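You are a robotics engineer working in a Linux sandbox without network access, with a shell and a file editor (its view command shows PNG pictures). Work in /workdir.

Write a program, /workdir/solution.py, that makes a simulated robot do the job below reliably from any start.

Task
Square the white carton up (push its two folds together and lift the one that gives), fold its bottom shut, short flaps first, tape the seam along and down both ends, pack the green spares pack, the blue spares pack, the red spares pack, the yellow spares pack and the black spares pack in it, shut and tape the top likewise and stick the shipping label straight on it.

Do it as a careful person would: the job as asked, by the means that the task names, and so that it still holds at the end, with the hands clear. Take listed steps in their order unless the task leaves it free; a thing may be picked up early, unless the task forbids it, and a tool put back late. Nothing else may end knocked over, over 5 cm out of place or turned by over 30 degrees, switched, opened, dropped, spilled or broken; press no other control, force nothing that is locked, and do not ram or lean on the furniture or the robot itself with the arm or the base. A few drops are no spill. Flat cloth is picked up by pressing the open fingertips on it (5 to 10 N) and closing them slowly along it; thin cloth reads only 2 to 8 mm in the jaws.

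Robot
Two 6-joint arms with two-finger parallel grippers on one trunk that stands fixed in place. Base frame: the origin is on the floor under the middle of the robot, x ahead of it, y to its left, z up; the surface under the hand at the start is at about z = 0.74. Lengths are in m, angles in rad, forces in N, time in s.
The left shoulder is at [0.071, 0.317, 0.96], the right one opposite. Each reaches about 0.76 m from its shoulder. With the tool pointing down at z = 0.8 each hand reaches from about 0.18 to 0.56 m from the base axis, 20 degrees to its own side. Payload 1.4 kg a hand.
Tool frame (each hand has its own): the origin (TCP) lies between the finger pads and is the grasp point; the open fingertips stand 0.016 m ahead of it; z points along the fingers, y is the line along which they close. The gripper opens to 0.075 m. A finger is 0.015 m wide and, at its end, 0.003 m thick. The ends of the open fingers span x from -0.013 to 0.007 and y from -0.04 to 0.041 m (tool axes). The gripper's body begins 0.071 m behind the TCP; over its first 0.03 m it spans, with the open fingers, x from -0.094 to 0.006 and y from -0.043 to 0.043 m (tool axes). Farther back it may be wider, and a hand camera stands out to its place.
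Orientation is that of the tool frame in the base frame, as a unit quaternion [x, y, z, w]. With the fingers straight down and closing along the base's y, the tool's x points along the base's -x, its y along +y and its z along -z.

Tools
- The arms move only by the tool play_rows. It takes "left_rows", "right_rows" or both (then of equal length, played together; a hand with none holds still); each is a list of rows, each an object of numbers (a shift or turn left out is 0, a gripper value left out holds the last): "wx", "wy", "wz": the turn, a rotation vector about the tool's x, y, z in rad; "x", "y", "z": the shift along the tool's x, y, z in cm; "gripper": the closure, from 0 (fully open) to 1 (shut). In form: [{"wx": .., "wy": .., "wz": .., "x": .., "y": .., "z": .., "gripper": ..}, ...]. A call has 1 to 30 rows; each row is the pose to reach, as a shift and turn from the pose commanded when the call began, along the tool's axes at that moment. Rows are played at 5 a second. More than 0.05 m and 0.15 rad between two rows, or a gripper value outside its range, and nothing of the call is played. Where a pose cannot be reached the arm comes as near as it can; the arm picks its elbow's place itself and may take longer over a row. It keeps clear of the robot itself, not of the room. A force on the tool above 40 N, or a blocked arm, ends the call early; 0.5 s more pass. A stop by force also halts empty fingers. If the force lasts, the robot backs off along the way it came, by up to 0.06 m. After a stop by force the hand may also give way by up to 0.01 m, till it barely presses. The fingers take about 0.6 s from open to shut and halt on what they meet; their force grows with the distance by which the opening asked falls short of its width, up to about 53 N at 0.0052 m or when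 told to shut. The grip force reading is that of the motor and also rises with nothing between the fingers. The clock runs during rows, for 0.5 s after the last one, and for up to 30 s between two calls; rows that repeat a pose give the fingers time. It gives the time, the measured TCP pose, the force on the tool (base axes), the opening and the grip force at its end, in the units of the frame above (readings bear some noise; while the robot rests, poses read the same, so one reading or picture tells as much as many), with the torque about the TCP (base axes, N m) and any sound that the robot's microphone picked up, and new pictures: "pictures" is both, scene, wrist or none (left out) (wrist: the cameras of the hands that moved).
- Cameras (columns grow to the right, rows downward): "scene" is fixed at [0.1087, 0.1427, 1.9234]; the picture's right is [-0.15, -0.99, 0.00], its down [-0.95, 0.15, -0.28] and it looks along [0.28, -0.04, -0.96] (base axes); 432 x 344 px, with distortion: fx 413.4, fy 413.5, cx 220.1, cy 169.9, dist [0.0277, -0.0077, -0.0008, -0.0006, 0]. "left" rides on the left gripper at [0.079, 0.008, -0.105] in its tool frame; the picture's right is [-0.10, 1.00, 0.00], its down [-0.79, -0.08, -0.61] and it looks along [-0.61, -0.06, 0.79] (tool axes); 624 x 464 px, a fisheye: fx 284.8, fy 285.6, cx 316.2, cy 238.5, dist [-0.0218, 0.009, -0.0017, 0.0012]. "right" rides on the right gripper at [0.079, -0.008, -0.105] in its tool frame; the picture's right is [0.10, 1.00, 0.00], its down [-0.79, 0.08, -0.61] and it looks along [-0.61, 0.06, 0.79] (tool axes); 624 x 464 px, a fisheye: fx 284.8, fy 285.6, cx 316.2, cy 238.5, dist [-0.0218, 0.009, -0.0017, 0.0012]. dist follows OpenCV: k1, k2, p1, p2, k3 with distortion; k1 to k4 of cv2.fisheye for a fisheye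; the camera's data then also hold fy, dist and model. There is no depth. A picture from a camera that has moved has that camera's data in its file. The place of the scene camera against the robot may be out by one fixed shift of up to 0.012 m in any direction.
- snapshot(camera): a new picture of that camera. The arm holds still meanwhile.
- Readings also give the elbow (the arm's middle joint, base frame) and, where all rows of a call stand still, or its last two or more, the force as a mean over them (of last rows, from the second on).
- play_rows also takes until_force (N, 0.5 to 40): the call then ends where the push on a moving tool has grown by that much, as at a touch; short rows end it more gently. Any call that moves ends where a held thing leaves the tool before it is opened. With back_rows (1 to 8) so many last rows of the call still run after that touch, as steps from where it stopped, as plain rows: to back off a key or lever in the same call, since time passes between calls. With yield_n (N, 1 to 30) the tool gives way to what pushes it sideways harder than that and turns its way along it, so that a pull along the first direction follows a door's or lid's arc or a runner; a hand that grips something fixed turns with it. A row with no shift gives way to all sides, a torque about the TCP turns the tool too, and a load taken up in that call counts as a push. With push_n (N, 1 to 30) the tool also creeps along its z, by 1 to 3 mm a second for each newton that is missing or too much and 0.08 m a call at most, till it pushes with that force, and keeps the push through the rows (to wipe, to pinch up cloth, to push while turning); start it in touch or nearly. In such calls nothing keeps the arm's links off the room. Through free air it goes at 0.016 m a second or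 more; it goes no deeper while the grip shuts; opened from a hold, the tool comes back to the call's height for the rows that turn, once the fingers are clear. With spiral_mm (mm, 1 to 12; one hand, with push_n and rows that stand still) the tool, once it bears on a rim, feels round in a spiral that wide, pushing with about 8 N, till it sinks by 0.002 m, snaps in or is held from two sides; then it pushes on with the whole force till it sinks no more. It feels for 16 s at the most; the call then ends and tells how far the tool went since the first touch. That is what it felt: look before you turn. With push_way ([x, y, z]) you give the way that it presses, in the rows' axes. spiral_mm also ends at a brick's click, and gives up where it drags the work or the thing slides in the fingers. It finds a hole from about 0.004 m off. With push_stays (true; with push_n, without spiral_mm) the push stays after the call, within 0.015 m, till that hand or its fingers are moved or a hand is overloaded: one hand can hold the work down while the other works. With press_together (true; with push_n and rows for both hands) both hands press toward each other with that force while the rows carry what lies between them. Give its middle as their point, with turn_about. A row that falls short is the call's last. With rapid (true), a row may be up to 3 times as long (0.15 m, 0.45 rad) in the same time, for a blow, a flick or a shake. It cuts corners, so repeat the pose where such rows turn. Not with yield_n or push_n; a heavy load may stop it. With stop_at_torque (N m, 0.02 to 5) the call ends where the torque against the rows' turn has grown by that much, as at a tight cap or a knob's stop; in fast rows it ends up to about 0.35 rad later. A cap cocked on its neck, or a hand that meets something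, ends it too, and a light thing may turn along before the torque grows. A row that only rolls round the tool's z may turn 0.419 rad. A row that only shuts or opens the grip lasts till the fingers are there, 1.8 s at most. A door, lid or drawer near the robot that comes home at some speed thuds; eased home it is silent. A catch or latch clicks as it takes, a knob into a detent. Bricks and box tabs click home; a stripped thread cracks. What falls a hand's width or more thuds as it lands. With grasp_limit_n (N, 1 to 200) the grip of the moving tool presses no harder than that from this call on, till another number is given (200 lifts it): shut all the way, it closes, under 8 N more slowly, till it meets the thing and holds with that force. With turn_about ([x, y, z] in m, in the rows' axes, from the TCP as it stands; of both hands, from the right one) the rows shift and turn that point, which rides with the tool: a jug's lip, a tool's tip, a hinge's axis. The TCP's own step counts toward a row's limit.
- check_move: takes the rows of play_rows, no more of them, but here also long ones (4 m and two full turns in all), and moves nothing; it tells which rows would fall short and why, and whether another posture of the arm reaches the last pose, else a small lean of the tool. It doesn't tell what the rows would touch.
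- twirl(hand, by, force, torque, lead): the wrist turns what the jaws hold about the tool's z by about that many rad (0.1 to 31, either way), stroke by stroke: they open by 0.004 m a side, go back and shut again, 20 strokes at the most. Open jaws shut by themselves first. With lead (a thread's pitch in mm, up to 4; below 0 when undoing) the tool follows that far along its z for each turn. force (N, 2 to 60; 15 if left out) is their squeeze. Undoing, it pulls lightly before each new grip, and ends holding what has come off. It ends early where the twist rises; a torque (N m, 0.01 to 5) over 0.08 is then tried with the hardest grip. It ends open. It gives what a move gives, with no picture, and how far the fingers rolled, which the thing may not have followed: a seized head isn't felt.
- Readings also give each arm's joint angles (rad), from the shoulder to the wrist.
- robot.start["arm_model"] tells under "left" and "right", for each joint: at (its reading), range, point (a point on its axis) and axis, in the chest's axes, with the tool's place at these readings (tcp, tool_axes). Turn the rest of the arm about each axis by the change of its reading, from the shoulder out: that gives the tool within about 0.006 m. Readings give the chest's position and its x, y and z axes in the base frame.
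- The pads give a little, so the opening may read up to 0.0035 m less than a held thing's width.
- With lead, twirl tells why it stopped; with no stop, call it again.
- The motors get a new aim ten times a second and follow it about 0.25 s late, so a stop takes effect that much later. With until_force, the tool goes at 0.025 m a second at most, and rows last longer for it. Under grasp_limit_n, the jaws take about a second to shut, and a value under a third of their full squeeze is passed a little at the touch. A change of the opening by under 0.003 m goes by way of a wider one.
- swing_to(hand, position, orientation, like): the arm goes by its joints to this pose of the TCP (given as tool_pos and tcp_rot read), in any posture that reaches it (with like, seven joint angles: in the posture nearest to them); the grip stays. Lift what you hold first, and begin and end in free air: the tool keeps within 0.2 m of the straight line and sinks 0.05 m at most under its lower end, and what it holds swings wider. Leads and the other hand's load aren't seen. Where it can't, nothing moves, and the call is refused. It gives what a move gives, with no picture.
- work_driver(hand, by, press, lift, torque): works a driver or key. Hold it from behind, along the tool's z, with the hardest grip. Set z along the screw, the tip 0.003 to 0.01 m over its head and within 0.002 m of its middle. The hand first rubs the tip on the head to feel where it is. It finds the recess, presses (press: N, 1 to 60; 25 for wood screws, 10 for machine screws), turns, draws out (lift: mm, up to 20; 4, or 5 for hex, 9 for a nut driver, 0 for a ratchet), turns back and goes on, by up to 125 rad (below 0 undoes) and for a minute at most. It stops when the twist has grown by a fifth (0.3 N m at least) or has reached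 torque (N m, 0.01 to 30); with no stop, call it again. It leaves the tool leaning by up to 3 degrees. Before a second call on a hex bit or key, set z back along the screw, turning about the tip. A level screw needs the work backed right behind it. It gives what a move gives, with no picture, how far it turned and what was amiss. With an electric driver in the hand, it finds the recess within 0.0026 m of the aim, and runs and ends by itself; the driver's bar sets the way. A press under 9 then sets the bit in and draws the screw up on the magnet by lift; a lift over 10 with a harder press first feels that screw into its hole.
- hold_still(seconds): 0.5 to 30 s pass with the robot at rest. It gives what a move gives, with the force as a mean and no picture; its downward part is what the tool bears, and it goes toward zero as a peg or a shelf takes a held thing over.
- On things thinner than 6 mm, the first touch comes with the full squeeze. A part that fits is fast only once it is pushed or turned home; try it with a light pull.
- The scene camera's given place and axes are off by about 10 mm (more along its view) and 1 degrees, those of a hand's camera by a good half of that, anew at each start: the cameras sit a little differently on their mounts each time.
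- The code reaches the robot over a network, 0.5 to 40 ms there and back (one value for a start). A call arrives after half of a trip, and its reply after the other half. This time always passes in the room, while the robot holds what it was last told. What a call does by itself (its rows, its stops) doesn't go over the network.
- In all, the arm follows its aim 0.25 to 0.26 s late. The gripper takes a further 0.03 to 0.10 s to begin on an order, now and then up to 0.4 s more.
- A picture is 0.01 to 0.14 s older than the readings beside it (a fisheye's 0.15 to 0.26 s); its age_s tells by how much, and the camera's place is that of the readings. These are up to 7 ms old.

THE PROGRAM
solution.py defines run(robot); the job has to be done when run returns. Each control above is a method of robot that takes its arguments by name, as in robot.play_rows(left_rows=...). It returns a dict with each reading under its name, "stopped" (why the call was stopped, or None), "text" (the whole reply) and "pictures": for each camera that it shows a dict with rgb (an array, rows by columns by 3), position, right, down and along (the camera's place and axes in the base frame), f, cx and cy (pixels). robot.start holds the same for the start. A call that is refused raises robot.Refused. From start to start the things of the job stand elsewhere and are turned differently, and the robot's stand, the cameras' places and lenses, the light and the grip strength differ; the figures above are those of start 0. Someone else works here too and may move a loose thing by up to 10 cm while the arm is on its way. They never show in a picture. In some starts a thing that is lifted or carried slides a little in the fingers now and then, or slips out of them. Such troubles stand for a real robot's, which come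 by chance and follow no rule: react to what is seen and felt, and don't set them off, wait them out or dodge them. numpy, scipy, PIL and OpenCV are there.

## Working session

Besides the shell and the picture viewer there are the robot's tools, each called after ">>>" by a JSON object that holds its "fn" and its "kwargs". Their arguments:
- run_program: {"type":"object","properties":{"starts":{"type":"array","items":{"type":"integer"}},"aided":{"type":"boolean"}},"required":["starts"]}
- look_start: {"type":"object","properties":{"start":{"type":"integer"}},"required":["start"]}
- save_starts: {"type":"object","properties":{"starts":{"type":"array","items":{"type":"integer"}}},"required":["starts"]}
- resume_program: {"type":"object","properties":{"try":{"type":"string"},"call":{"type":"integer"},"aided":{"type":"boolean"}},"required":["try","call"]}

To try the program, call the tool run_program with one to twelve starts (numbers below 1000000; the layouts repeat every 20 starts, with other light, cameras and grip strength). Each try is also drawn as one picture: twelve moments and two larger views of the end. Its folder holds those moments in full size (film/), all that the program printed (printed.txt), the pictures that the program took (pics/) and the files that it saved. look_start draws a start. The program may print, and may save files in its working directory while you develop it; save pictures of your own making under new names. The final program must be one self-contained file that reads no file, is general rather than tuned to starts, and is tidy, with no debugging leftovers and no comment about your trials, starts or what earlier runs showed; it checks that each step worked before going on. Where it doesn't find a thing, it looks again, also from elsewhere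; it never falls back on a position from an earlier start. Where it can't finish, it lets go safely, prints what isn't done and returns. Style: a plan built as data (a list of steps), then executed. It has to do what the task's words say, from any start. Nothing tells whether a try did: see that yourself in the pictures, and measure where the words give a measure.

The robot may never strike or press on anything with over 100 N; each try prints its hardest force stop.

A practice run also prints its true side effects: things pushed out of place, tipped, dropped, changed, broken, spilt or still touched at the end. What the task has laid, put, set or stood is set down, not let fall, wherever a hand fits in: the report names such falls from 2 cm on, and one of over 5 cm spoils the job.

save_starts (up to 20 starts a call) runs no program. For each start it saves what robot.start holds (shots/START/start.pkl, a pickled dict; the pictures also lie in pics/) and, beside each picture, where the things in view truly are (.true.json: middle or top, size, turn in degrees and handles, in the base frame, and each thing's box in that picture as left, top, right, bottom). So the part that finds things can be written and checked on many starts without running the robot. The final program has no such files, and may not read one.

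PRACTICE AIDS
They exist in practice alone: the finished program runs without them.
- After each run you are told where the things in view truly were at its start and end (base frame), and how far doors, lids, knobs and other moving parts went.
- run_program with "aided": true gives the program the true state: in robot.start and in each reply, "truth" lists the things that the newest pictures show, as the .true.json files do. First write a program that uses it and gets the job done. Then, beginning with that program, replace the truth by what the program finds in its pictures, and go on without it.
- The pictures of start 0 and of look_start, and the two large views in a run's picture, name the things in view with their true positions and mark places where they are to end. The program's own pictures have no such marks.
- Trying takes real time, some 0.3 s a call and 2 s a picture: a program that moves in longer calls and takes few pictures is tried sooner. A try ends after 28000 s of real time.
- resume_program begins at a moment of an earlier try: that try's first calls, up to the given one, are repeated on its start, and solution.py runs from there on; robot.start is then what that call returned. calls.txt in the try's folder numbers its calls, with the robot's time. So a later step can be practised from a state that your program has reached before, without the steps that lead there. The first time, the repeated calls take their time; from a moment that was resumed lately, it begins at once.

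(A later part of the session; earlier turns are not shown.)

```bash
cd /workdir; wc src/*.py; ls runs | tail -15; ls w
```

```text
   105    525   3204 src/a_base.py
    75    436   3199 src/b_body.py
   207   1128   9374 src/b_rig.py
    29    148   1237 src/c_cam.py
   179   1359  10664 src/d_see.py
    61    233   3411 src/dev.py
    66    304   4588 src/dev2.py
   197   1240   9433 src/e_world.py
   170   1063   9183 src/f_plan.py
   164   1180   9953 src/g_eyes.py
   170   1338   8999 src/h_poses.py
   158   1295  10615 src/i_layout.py
   110    530   5080 src/j_job.py
   181   1159  10279 src/k_table.py
   287   1618  14122 src/l_carton.py
    52    256   2601 src/m_label.py
    51    247   1958 src/n_run.py
  2262  14059 117900 total
084_start37
084_start38
085_start36
086_start38
087_start35
088_start35
089_start35
090_start40
090_start41
090_start42
090_start43
090_start44
090_start45
090_start46
090_start47
__pycache__
a.png
all.png
build.py
c.py
cal.py
cal0.pkl
cal12.pkl
cal19.pkl
cal2.py
cal3.py
cal4.py
cal5.py
cal7.pkl
calb0.pkl
calb12.pkl
calb19.pkl
calb7.pkl
common.py
cv.py
dry.py
dry2.py
e.py
ed.py
errors.pkl
ex.py
exp_inhand.py
exp_label.py
exp_long.py
exp_square.py
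exp_turn.py
fitcases.py
inh.py
k.py
lay.py
layouts.pkl
lg.py
m.py
mkfit.py
mklay.py
off.py
ortho.py
pics.py
rooms.py
rp.py
s0.png
sag.py
show.py
slips.py
sol_dev.py
src_old
src_old2
sv.py
sv2.py
t.py
t1.py
tab.py
tp.py
tr.py
tw.py
u.py
```

```bash
cd /workdir; cat src/a_base.py src/h_poses.py src/l_carton.py
```

```text
import re
from contextlib import suppress
from copy import deepcopy
from itertools import chain, product

import numpy as np
import cv2
from scipy.spatial.transform import Rotation as Rot

X, Y, UP = np.eye(3)
TABLE = 0.74
SIDE = {"left": 1.0, "right": -1.0}
UPPER, FORE, FORE_BEND, WRIST, HAND, CRANK = 0.264, 0.2522, 0.2401, 0.074, 0.1663, 0.044
Q_LOW = np.array([-2.5, -1.53, 0.27, -1.53, -1.53, -2.05])
Q_HIGH = np.array([2.5, 2.05, 3.05, 1.53, 1.53, 2.05])
rad = np.radians


def unit(v):
    v = np.asarray(v, float)
    return v / np.linalg.norm(v)


def rx(a):
    c, s = np.cos(a), np.sin(a)
    return np.array([[1, 0, 0], [0, c, -s], [0, s, c]])


def ry(a):
    c, s = np.cos(a), np.sin(a)
    return np.array([[c, 0, s], [0, 1, 0], [-s, 0, c]])


def rz(a):
    c, s = np.cos(a), np.sin(a)
    return np.array([[c, -s, 0], [s, c, 0], [0, 0, 1]])


def turned(v):
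    return cv2.Rodrigues(np.asarray(v, float))[0]


def rotvec(R):
    return Rot.from_matrix(R).as_rotvec()


def wrap(a, period=2 * np.pi):
    return (a + period / 2) % period - period / 2


def axes(z, x=None, y=None):
    """Tool axes from the way the fingers point and a rough x or y."""
    z = unit(z)
    if x is None:
        x = np.cross(y, z)
    x = unit(np.asarray(x, float) - z * np.dot(x, z))
    return np.c_[x, np.cross(z, x), z]


def arm_base(hand):
    return np.array([0.06, 0.3 * SIDE[hand], 0.96])


def arm_points(hand, q):
    """Shoulder, elbow, two wrist points and TCP, and the tool's axes."""
    turn = rz(q[0])
    shoulder = arm_base(hand) + turn[:, 0] * 0.02
    elbow = shoulder + turn @ ry(q[1])[:, 2] * UPPER
    wrist = elbow + turn @ ry(q[1] + q[2] - FORE_BEND)[:, 2] * FORE
    R = turn @ ry(q[1] + q[2] + q[3])
    knuckle = wrist + R[:, 2] * WRIST
    R = R @ rx(q[4]) @ rz(q[5])
    return np.array([shoulder, elbow, wrist, knuckle, knuckle + R @ [CRANK, 0, HAND]]), R


def joints_for(hand, p, R):
    """Joint angles for a tool pose, and a measure of the reach to spare (below 0: too far)."""
    w = p - R @ [CRANK, 0, HAND] - arm_base(hand)
    yaw = np.arctan2(w[1], w[0])
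    M = rz(-yaw) @ R
    pitch = np.arctan2(M[0, 2], M[2, 2]) % (2 * np.pi)
    if pitch > 1.75 * np.pi:
        pitch -= 2 * np.pi
    lean = -np.arcsin(np.clip(M[1, 2], -1, 1))
    roll = np.arctan2(M[1, 0], M[1, 1])
    r = np.hypot(w[0], w[1]) - 0.02 - WRIST * np.sin(pitch)
    h = w[2] - WRIST * np.cos(pitch)
    c = (r * r + h * h - UPPER ** 2 - FORE ** 2) / (2 * UPPER * FORE)
    bend = np.arccos(np.clip(c, -1, 1))
    lift = np.arctan2(r, h) - np.arctan2(FORE * np.sin(bend), UPPER + FORE * np.cos(bend))
    q = np.array([yaw, lift, bend + FORE_BEND, pitch - lift - bend - FORE_BEND, lean, roll])
    return q, 1.5 * (1 - c)


def joint_torques(hand, q, point, force):
    """What a force at a point of the tool (tool axes) amounts to at the joints."""
    P, R = arm_points(hand, q)
    across = rz(q[0])[:, 1]
    lines = [UP, across, across, across, R @ rz(-q[5])[:, 0], R[:, 2]]
    moments = np.cross(P[4] + R @ point - [arm_base(hand), P[0], P[1], P[2], P[3], P[3]], force)
    return np.einsum("ij,ij->i", lines, moments)


DOWN = axes(-UP, [-1, 0, 0])
TIP = np.array([0.0, 0.0, 0.016])
from f_plan import *

CARRY_GRASPS = [Frame([0.03, 0, ROLL[2]], ry(-rad(tilt)) @ DOWN) for tilt in (0, 15, 30)]
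TAPING_GRASPS = {stance: Frame([0.045, 0, ROLL[2]], ry(rad(tilt)) @ rz(np.pi) @ DOWN) for stance, tilt in (("on flaps", 10), ("upright", 0))}
FAR_TILTS = (0, 15, 30, 45)
SPRING, CREASE_TIME = 0.61, 10
TURN_FROM, TURN_TO, SLIDING = np.array([(113, 53), (203, 53), (165, 14)])
FLOOR = 0.009
BERTHS = {"green": (0.035, 0.035, 0, 12), "blue": (0.035, -0.06, 0, 12), "red": (-0.024, -0.053, 0, 0),
          "yellow": (-0.024, 0.023, 0, 0), "black": (-0.024, 0.008, PACKS["yellow"][2], 0)}
LABEL_SPOT, LABEL_PINCH, LABEL_TILT = -0.042, -0.041, 27

# The way of the fingertips that hold the label: along it and over it, from where they are when it lies flat.
LABEL_PEEL = [(-0.016, 0.005), (-0.046, 0.015), (-0.056, 0.05), (-0.04, 0.13)]
LABEL_LAY = [(0.021, 0.12), (0.021, 0.075), (0.016, 0.05), (0.006, 0.025), (0, 0.006)]
DANGLING_LABEL = np.array([[x, y, z] for x, z in ((0.03, -0.02), (0.055, -0.045), (0.07, -0.07)) for y in (-0.025, 0.025)])

# The roller's way: along the seam, height over the top, the gun's lean, push along the seam, push down.
TAPE_START = [(-0.17, -0.056, 10, 0, 0)]
TAPE_STICK = [(-0.14, -0.056, 15, 0, 0), (-0.136, -0.056, 15, 7, 0)]
TAPE_UP = [(-0.136, -0.011, 15, 7, 0), (-0.136, -0.008, 15, 1, 0), (-0.136, 0.002, 15, 1, 0), (-0.128, 0.016, 15, 0, 0), (-0.116, 0.017, 15, 0, 0),
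           (-0.116, 0.014, 15, 0, 7), (-0.06, 0.014, 15, 0, 7), (0, 0.014, 25, 0, 6.5), (0.03, 0.014, 32, 0, 6.5)]
TAPE_ON = [(0.06, 0.014, 0, 1, 7), (0.085, 0.014, -62, 1.5, 6)]
TAPE_DOWN = [(0.11, 0.014, -62, 2.5, 6), (0.114, 0.022, -60, 0, 0), (0.142, 0.018, -56, 0, 0), (0.146, -0.012, -54, 0, 0),
             (0.136, -0.012, -54, -7, 0), (0.136, -0.02, -54, -7, 2), (0.136, -0.058, -54, -7, 2)]
TAPE_EASE = [(0.143, -0.058, -54, 0, 0)]
TAPE_CUT = [(0.16, -0.058, -30, 0, 0), (0.24, -0.04, -16, 0, 0)]


def aimed(frame, spot, R, point=TIP, push=(0, 0, 0), grip=None):
    return Goal(frame(spot), frame.R @ R, point, frame.R @ push, grip)


def inward(arm, pitch, lean, camera):
    """Tool axes: the fingers pitched forward from straight up, then leaned toward the other arm, the camera inside (1) or outside (-1)."""
    way, across = ry(rad(pitch))[:, 2], -Y * arm.side
    c, s = np.cos(rad(lean)), np.sin(rad(lean))
    return axes(way * c + across * s, camera * (across * c - way * s))


def outward(arm, spot, tilt, lean=0, roll=0):
    """Tool axes: the fingers down, tilted away from the shoulder, leaned sideways and rolled."""
    x, y, _ = spot - arm_base(arm.hand)
    return rz(np.arctan2(y, x)) @ ry(-rad(tilt)) @ rx(rad(lean)) @ DOWN @ rz(rad(roll))


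def holding(frame, grasp, up=0.0, grip=None):
    return Goal(frame(grasp.p) + UP * up, frame.R @ grasp.R, grip=grip)


def pack_grasps(colour, tilts=(0, 8, -8, 15, -15, 22, -22)):
    """Grasps by a pack's top, the more central and upright ones first."""
    length, _, height = PACKS[colour]
    ways = sorted(product((0, 0.2, -0.2, 0.36, -0.36), tilts, (0, np.pi)), key=lambda way: abs(way[0]) + abs(way[1]) / 60)
    return [Frame([share * length, 0, height - 0.003], rz(turn) @ ry(rad(tilt)) @ DOWN) for share, tilt, turn in ways]


def stowing(carton, colour, grasp):
    """From over the open flaps down to a pack's berth, where those by the far wall lean a little toward the robot."""
    x, y, z, lean = BERTHS[colour]
    low = FLOOR + z + PACKS[colour][1] / 2 * np.sin(rad(lean))
    return [holding(carton.frame.then([x, y, height], ry(-rad(angle)) @ rz(-np.pi / 2)), grasp)
            for height, angle in ((0.22, 14), (0.13, lean), (0.07, lean), (low, lean))]


def beside_fold(side, lean, slew, tilt):
    """Tool axes: the fingers down, leaned toward the carton, slewed, and tilted away from the robot."""
    return rz(side * rad(slew)) @ rx(-side * rad(lean)) @ ry(-rad(tilt)) @ DOWN


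def backing(frame, slant, out=0.0, up=0.0, style=(0, 0), **more):
    """The lower edge of the left fingertips against the fold that stays on the table."""
    return aimed(frame, [0, 0.124 + out, up], beside_fold(1, np.interp(slant, [40, 95], [35, 48]), *style), TIP + Y * 0.003, **more)


def lifted_fold(slant):
    return np.array([0, -0.12 - 0.17 * np.cos(rad(slant)), 0.004 + 0.17 * np.sin(rad(slant))])


def prying(frame, slant, out=0.0, up=0.0, style=(0, 0), **more):
    """The back of a right finger against the fold that gives; not leaned at first, so that it bears on the upper layer."""
    lean = np.interp(slant, [8, 65], [0, 20])
    return aimed(frame, lifted_fold(slant) + [-0.005, -out, up], beside_fold(-1, lean, *style), [0.005, 0.0045, 0.009 - lean / 5000], **more)


def bending(frame, slant, out=0.0, up=0.0, style=(0, 0), **more):
    """The right fingers, a little apart, round the lifted fold."""
    return aimed(frame, lifted_fold(slant) + [0, -out, up], beside_fold(-1, min(45, 88 - slant / 2), *style), [0, -0.002, 0.008], **more)


def clamping(arm, middle, slope, out=0.0, force=0.0, grip=None):
    """Spread fingertips against the middle of an end wall; for lifting they lean far enough for their pads to bear."""
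    return aimed(middle, Y * arm.side * (HALF_LENGTH + 0.005 + out), inward(arm, *slope, 1), push=-Y * arm.side * force, grip=grip)


def hoisting(arm, carton, up=0.0, **more):
    """The fingers either side of the hand's own short flap, which stands up."""
    return aimed(carton.top.then(Y * arm.side * HALF_LENGTH, carton.skew), UP * (0.064 + up), ry(rad(143)), (0, 0, 0), **more)


def on_flap(name, angle, radius, off=0.0):
    """A point on the outside of an upper flap that is bent in by an angle, and that side's normal, in the axes of the top."""
    way, c, s = FLAP_WAYS[name], np.cos(rad(angle)), np.sin(rad(angle))
    normal = way * c + UP * s
    return way * [HALF_WIDTH, HALF_LENGTH, 0] + UP * SHORT_HINGE * abs(way[1]) + (UP * c - way * s) * radius + normal * off, normal


def folding(arm, top, angle, off=0.0, force=0.0, grip=None):
    """Shut fingertips on the hand's own short flap."""
    spot, normal = on_flap(arm.hand, angle, 0.06, 0.004 + off)
    R = inward(arm, np.interp(angle, [0, 70], [150, 175]), np.interp(angle, [0, 120], [52, 32]), -1)
    return aimed(top, spot, R, push=-normal * force, grip=grip)


def sinking(top, up=0.0, force=0.0, grip=None):
    """Fingers spread between the edges of both short flaps, clear of the near flap and of the sweep of the far one."""
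    return aimed(top, [-0.032, 0, SHORT_HINGE - 0.012 + up], ry(rad(161)), push=-UP * force, grip=grip)


def pinching(arm, top, flap, style, angle, out=0.0, off=0.0, **more):
    """The left fingers round the end of a long flap."""
    R = inward(arm, 180 - FLAP_WAYS[flap][0] * angle, *style)
    return aimed(top, on_flap(flap, angle, 0.064, off)[0] + Y * (0.11 + out), R, (0, 0, 0), **more)


def creasing(arm, top, flap, angle, off=0.0, force=0.0, grip=None):
    """The shut right fingertips on a long flap."""
    return aimed(top, on_flap(flap, angle, 0.064, SKIN + off)[0] - Y * 0.07, inward(arm, 165, 18, -1), push=-UP * force, grip=grip)


def straddling(arm, top, up=0.0, force=0.0, out=0.0, grip=None):
    """The open left fingers on both long flaps, either side of the seam."""
    return aimed(top, [0, 0.085 + out, SKIN + up], inward(arm, np.interp(up, [0.02, 0.07], [180, 168]), 22, -1), push=-UP * force, grip=grip)


def dabbing(arm, spot, style, up=0.0, force=0.0, grip=None):
    """Shut fingertips on a level face."""
    return Goal(spot + UP * up, outward(arm, spot, *style), TIP, -UP * force, grip)


def taping(carton, way):
    grasp = TAPING_GRASPS[carton.stance]
    return [aimed(carton.top, [0, y, z], axes(-X, rx(rad(lean)) @ -UP) @ grasp.R, grasp.local(ROLLER), [0, along, -down]) for y, z, lean, along, down in way]


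def label_place(top):
    return top.then([LABEL_SPOT, 0, SKIN], rz(np.pi / 2))


def label_pressing(arm, top, along, up=0.0, force=0.0):
    """The left fingertips, spread across the label on the carton."""
    return aimed(label_place(top), [along, 0, up], rz(-np.pi / 2) @ inward(arm, 180, 10, -1), push=-UP * force, grip=closure_for(0.045))


def offered_label(feeder):
    return feeder.frame.then(UP * FEEDER_TOP)


def label_holding(frame, way, tilt, slew, camera, gap=0.0):
    """The right fingertips, this far apart, with the lower one under the near end of a label that lies in this frame."""
    R = ry(rad(tilt)) @ rz(rad(slew)) @ axes(X, -Y * camera)
    return [aimed(frame, [LABEL_PINCH + along, 0, up], R, TIP + Y * camera * gap / 2, grip=closure_for(gap)) for along, up in way]


def label_pinching(frame, tilt, *hold):
    """In under the label's free end, up to it, and shut on it."""
    depth = 0.006 + 0.016 * np.tan(rad(tilt))
    gaps = np.linspace((depth + 0.012) / np.cos(rad(tilt)), 0, 6)
    return (label_holding(frame, [(-0.036, -depth), (0, -depth)], tilt, *hold, gaps[0])
            + [label_holding(frame, [(0, 0)], tilt, *hold, gap)[0] for gap in gaps])
from k_table import *

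CLAMP, SPRUNG, TAPED = 8, SPRING * 90, 0.85


def find_tube(job):
    """Find the carton at whatever slant its end walls have; gives that slant."""
    frame = job.carton.frame
    job.eyes.find_carton(others=[Carton(frame)] + [Carton(frame, "tube", slant) for slant in range(10, 106, 5)])
    return job.carton.slant


def back_up(job, style, right_goal):
    """Set the left fingertips beside their fold, just over the table as they feel it; gives that height."""
    left, frame, slant = job.left, job.carton.frame, job.carton.slant
    job.eyes.confirm_carton(*job.arms)
    job.move({left: [backing(frame, slant, 0.008, 0, style, push=-UP * force) for force in (0, 6)], job.right: right_goal}, speed=0.05, rest=1)
    level = left.where(left.goal.point)[2] - TABLE + 0.0025
    if level > 0.009:
        raise Trouble("the left fingertips have not got down beside the fold")
    job.move({left: backing(frame, slant, 0.008, level, style)})
    return level


def squeeze(job, pose, frame, level, styles, way):
    """Push the two folds toward each other, through a list of slants and forces."""
    pushes = [(slant, unit([0, 0.12, 0.004] - lifted_fold(slant)) * force) for slant, force in way]
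    job.move({job.left: [backing(frame, slant, 0, level + 0.007 * ramp(slant, 40, 65), styles[0], push=-Y * push[1]) for slant, push in pushes],
              job.right: [pose(frame, slant, 0, 0, styles[1], push=push) for slant, push in pushes]}, speed=0.04)


def pry_open(job):
    """Push the folds of the flat carton together till the right one gives, and lift it."""
    left, right = job.arms
    first = find_tube(job)
    if first >= 15:
        return
    frame = job.carton.frame
    styles = [job.layout.style(knack, Carton(frame)) for knack in (BACK, PRY)]
    job.go({left: backing(frame, first, 0.008, 0.05, styles[0], grip=1), right: prying(frame, 2, 0.015, 0.05, styles[1], grip=1)})
    level = back_up(job, styles[0], prying(frame, 2, 0.015, 0, styles[1]))
    for way in ([(2, 2), (2, 6)], [(5, 14), (5, 25)], [(8, 24), (15, 18), (25, 12), (40, 8), (60, 6)]):
        squeeze(job, prying, frame, level, styles, way)
    gave = job.reached(0.022, right)
    if gave:
        squeeze(job, prying, frame, level, styles, [(75, 5)])
        job.rig.wait(CREASE_TIME / 2)
    squeeze(job, prying, frame, level, styles, [(55, 4), (40, 4), (25, 2), (10, 0)])
    job.move({left: backing(frame, 10, 0.015, 0.03, styles[0]), right: prying(frame, 10, 0.025, 0.01, styles[1])}, speed=0.05)
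    if not gave:
        raise Trouble("the fold does not give")
    job.things["carton"] = Carton(frame, "tube", 25)


def square_up(job):
    """Open the carton and bend it past square, so that it springs back to square."""
    left, right = job.arms
    pry_open(job)
    first = find_tube(job) - 3
    frame = job.carton.frame
    styles = [job.layout.style(knack, Carton(frame)) for knack in (BACK, LIFT_FOLD)]
    job.go({left: backing(frame, first, 0.008, 0.05, styles[0], grip=1), right: bending(frame, first, 0.03, 0.03, styles[1], grip=0.4)})
    level = back_up(job, styles[0], bending(frame, first, 0, 0, styles[1]))
    job.rig.grip(0.72, right)
    squeeze(job, bending, frame, level, styles, [(slant, 5) for slant in np.linspace(first, max(first, 65), 4)])
    frame = job.layout.stations["square"].frame
    job.things["carton"] = Carton(frame, "tube", 100)
    squeeze(job, bending, frame, level, [(0, 0)] * 2, [(80, 4), (95, 4)])
    job.move({right: bending(frame, 100, push=[0, 2, -8])}, speed=0.04)
    job.check_reached("the lifted fold is not between the right fingers", 0.009, right)
    job.move({left: backing(frame, 95, 0.04, 0.04)})
    job.rest(left)
    job.move({right: [bending(frame, slant, push=[0, 2, -8]) for slant in (115, job.overbend)]}, speed=0.06)
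    job.rig.wait(CREASE_TIME + 1)
    way = [bending(frame, slant, 0.015, 0.02) for slant in np.linspace(job.overbend + 5, 65, 7)]
    job.move({right: way + [bending(frame, 65, 0.06, 0.04)]}, speed=0.04)
    lack = 90 - find_tube(job)
    job.overbend = min(job.overbend + lack, 142)
    if not -12 < lack < 7:
        raise Trouble("the carton does not stay square")


def clamp(job, slope):
    middle = job.carton.middle
    job.go({arm: clamping(arm, middle, slope, 0.03, grip=0.2) for arm in job.arms})
    job.eyes.confirm_carton(*job.arms)
    job.move({arm: [clamping(arm, middle, slope, 0, force) for force in (0, CLAMP)] for arm in job.arms}, speed=0.04)


def unclamp(job, carton, slope):
    job.things["carton"] = carton
    job.move({arm: [clamping(arm, carton.middle, slope, 0, CLAMP), clamping(arm, carton.middle, slope, 0.03)] for arm in job.arms}, speed=0.04)


def locate(job, *others):
    """Find the carton as it should be or as one of the others; till its bottom is taped it may be out of square."""
    carton = job.carton
    if carton.stance == "on flaps" and len(carton.raised()) == 4:
        others += tuple(carton.but(slant=90 + skew, frame=carton.frame.then(R=rz(-rad(skew)))) for skew in (5, -5, 10, -10, 16, -16))
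    return job.eyes.find_carton(others=others)


def tip_over(job, stance, station):
    """Lift the carton between both hands and give it a quarter turn forward."""
    start, end = job.carton, Carton(job.layout.stations[station].frame, stance)
    if job.retrying:
        locate(job, end)
        start = job.carton
    if start.stance == stance:
        return
    corners = start.middle.local(start.frame(start.solids[0]))
    clamp(job, TURN_FROM)
    way = []
    for share in np.linspace(0, 1, 7):
        height = 0.012 - (corners @ ry(share * np.pi / 2)[2]).min()
        way.append((start.frame.toward(end.frame, share).then(UP * height), TURN_FROM + share * (TURN_TO - TURN_FROM)))
    job.move({arm: [clamping(arm, middle, slope, 0, CLAMP) for middle, slope in way] for arm in job.arms}, speed=0.1, spin=0.45)
    unclamp(job, end, TURN_TO)
    locate(job, start.but(frame=end.frame))
    if job.carton.stance != stance:
        raise Trouble("the carton has not turned over")


def stands_at(job, station, within):
    ends = [Y * HALF_LENGTH, -Y * HALF_LENGTH]
    return np.linalg.norm(job.carton.frame(ends) - job.layout.stations[station].frame(ends), axis=1).max() < within


def slide(job, station):
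    """Slide the carton to another place between both hands."""
    if job.retrying:
        locate(job)
    clamp(job, SLIDING)
    unclamp(job, job.carton.but(frame=job.layout.stations[station].frame), SLIDING)
    locate(job)
    if not stands_at(job, station, 0.02):
        raise Trouble("the carton has not got to its place")


def shift(job, station):
    """Carry the open carton by its short flaps to another place, which also sets it square."""
    if job.retrying:
        locate(job)
    start = job.carton
    end = start.but(frame=job.layout.stations[station].frame, slant=90)
    job.go({arm: hoisting(arm, start, 0.055, grip=0.35) for arm in job.arms})
    job.eyes.confirm_carton(*job.arms)
    job.move({arm: hoisting(arm, start) for arm in job.arms}, speed=0.08)
    job.rig.grip(1, *job.arms)
    if min(arm.width for arm in job.arms) < 0.001:
        raise Trouble("a short flap is not between the fingers")
    job.things["carton"] = end
    job.move({arm: [hoisting(arm, carton, 0.01, push=UP) for carton in (start, end)] + [hoisting(arm, end)] for arm in job.arms}, speed=0.06)
    job.rig.grip(0.6, *job.arms)
    job.move({arm: hoisting(arm, end, 0.055) for arm in job.arms}, speed=0.1)
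    locate(job)
    if abs(job.carton.slant - 90) > 6 or not stands_at(job, station, 0.02):
        raise Trouble("the carton does not stand square at its place")


def fetch_back(job, station):
    """On a second try, look for the carton anew and bring it back if it has strayed."""
    if job.retrying:
        locate(job)
        if not stands_at(job, station, 0.02):
            (shift if len(job.carton.raised()) == 4 else slide)(job, station)


def fold_short_flaps(job, station, bend):
    """Bend both short flaps in past level, so that they spring back to about level."""
    fetch_back(job, station)
    top = job.carton.top
    job.go({arm: folding(arm, top, 0, 0.035, grip=1) for arm in job.arms})
    job.eyes.confirm_carton(*job.arms)
    job.move({arm: [folding(arm, top, 0, 0.015)] + [folding(arm, top, angle, 0, 2) for angle in (*range(15, 121, 15), bend)] for arm in job.arms}, speed=0.04)
    job.carton.flaps.update(left=SPRING * bend, right=SPRING * bend)
    gave = job.reached(0.015, *job.arms)
    job.rig.wait(CREASE_TIME if gave else 0.5)
    job.move({arm: [folding(arm, top, angle) for angle in range(115, 39, -15)] + [folding(arm, top, 35, 0.035)] for arm in job.arms}, speed=0.04)
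    if not gave:
        raise Trouble("the short flaps do not give")
    locate(job)


def fold_long_flap(job, flap):
    """Bend a long flap in with the left hand and crease it with the right, which first holds the short flaps down."""
    left, right = job.arms
    carton, top = job.carton, job.carton.top
    style, rests_at = job.layout.style(PINCH[flap]), carton.flaps[flap]
    pinch = lambda *where, **more: pinching(left, top, flap, style, *where, **more)
    if flap == "far":
        job.go({right: sinking(top, 0.07, grip=0.35), left: pinch(rests_at, 0.07, grip=0.3)})
        job.eyes.confirm_carton(*job.arms)
        job.move({right: sinking(top, 0.018)}, speed=0.08)
        job.rig.grip(0, right)
        job.move({right: sinking(top, 0, 4)}, speed=0.04)
    else:
        job.go({left: pinch(rests_at, 0.07, grip=0.3)})
    job.move({left: pinch(rests_at)}, speed=0.08)
    job.rig.grip(1, left)
    if left.width < 0.001:
        carton.flaps[flap] = 25 - min(rests_at, 25)
        raise Trouble(f"the {flap} flap is not in the left hand")
    job.move({left: [pinch(angle) for angle in np.linspace(rests_at, 58, 4)[1:]]}, speed=0.05)
    carton.flaps[flap] = 25
    if flap == "far":
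        job.move({right: sinking(top, 0.07)}, speed=0.08)
        job.move({right: creasing(right, top, flap, 80, 0.05, grip=1), left: pinch(58, push=-2 * UP)}, by_joints=True, speed=0.1)
    elif right.goal.push.any():
        job.move({right: creasing(right, top, "far", 90, 0.065)}, speed=0.08)
    else:
        job.go({right: creasing(right, top, "far", 90, 0.065, grip=1)})
    job.move({right: creasing(right, top, flap, 80, 0.045), left: pinch(81, push=-2 * UP)}, speed=0.08)
    job.move({right: [creasing(right, top, flap, 80, 0.005), creasing(right, top, flap, 80, 0, 6)]}, speed=0.06)
    job.move({left: pinch(80, 0, 0.003, grip=0.85)}, rest=2)
    job.move({left: pinch(80, 0.05, 0.003)}, speed=0.08)
    job.move({right: creasing(right, top, flap, 90, 0, 12)}, speed=0.05)
    job.check_down(f"the {flap} flap does not lie flat", 0.01, right)
    carton.flaps[flap] = SPRUNG


def hold_seam(job):
    """Press both creased long flaps shut with the left hand."""
    left, right = job.arms
    top = job.carton.top
    job.go({left: straddling(left, top, 0.065, grip=0)})
    job.move({left: [straddling(left, top, up, force) for up, force in ((0.035, 0), (0.02, 7), (0, 12))]}, speed=0.04)
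    job.move({left: straddling(left, top, 0, 22), right: right.goal.but(UP * 0.04, push=np.zeros(3))}, speed=0.05)
    job.check_down("the long flaps do not stay shut", 0.005, left)
    job.carton.flaps = dict.fromkeys(FLAP_WAYS, 90)


def fold_long_flaps(job, station):
    """Fold and crease the long flaps, and leave the left hand holding them shut."""
    fetch_back(job, station)
    for flap in PINCH:
        if job.carton.flaps[flap] < SPRUNG:
            fold_long_flap(job, flap)
    hold_seam(job)


def stand_by(job, style, gun_goals):
    """Take the left hand out of the tape gun's way."""
    swept = np.vstack([job.planner.posed(job.right, goal) for goal in gun_goals])
    waiting = lambda *spot: [dabbing(job.left, np.array(spot), style, grip=1)]
    spot = job.planner.choose(job.left, "wait", product((0.4, 0.33, 0.26), (0.35, 0.45, 0.55), (1.0, 0.94)), waiting, partner=swept)
    job.go({job.left: waiting(*spot)[0]})


def roll(job, way, **pace):
    """Run the gun along a way, while the left hand bears against its push."""
    goals, brace = taping(job.carton, way), job.left.goal
    job.move({job.right: goals, job.left: [brace.but(push=brace.push * UP - 0.6 * goal.push * [1, 1, 0]) for goal in goals]}, **pace)


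def tape_seam(job, station):
    """Run the tape gun up the right end, along the seam and down the left end, while the left hand holds the carton."""
    left, right = job.arms
    if job.retrying:
        job.carton.flaps.update(far=SPRUNG, near=SPRUNG)
        if job.eyes.taped(locate(job)) > TAPED:
            job.carton.flaps.update(far=90, near=90)
            return
        fetch_back(job, station)
        ready_gun(job)
        hold_seam(job)
    job.eyes.find_carton([right])
    carton, top = job.carton, job.carton.top
    if min(map(right.margin, taping(carton, TAPE_START + TAPE_UP + TAPE_DOWN + TAPE_CUT))) < -0.04:
        raise Trouble("the carton has crept out of the tape gun's reach")
    spot, style = job.layout.style(ANCHOR)
    job.take(right, "gun", TAPING_GRASPS[carton.stance])
    job.go({right: taping(carton, TAPE_START)[0]}, speed=0.16, rest=2)
    roll(job, TAPE_STICK, speed=0.04, rest=3)
    roll(job, TAPE_UP, speed=0.03)
    job.move({left: [straddling(left, top, 0.03), straddling(left, top, 0.04, out=0.14)]}, speed=0.08)
    stand_by(job, style, taping(carton, [(0.08, 0.014, lean, 0, 0) for lean in range(30, -61, -15)]))
    job.move({right: taping(carton, TAPE_ON)}, speed=0.05)
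    job.go({left: dabbing(left, top(spot), style, 0.03)})
    job.move({left: [dabbing(left, top(spot), style), dabbing(left, top(spot), style, 0, 12)]}, speed=0.04)
    roll(job, TAPE_DOWN + TAPE_EASE, speed=0.02)
    job.move({left: dabbing(left, top(spot), style, 0.03)}, speed=0.04)
    stand_by(job, style, taping(carton, TAPE_EASE + TAPE_CUT))
    job.move({right: taping(carton, TAPE_CUT)}, speed=0.05)
    job.put(right)
    if job.eyes.taped(locate(job)) <= TAPED:
        raise Trouble("the tape does not cover the seam and both ends")
```

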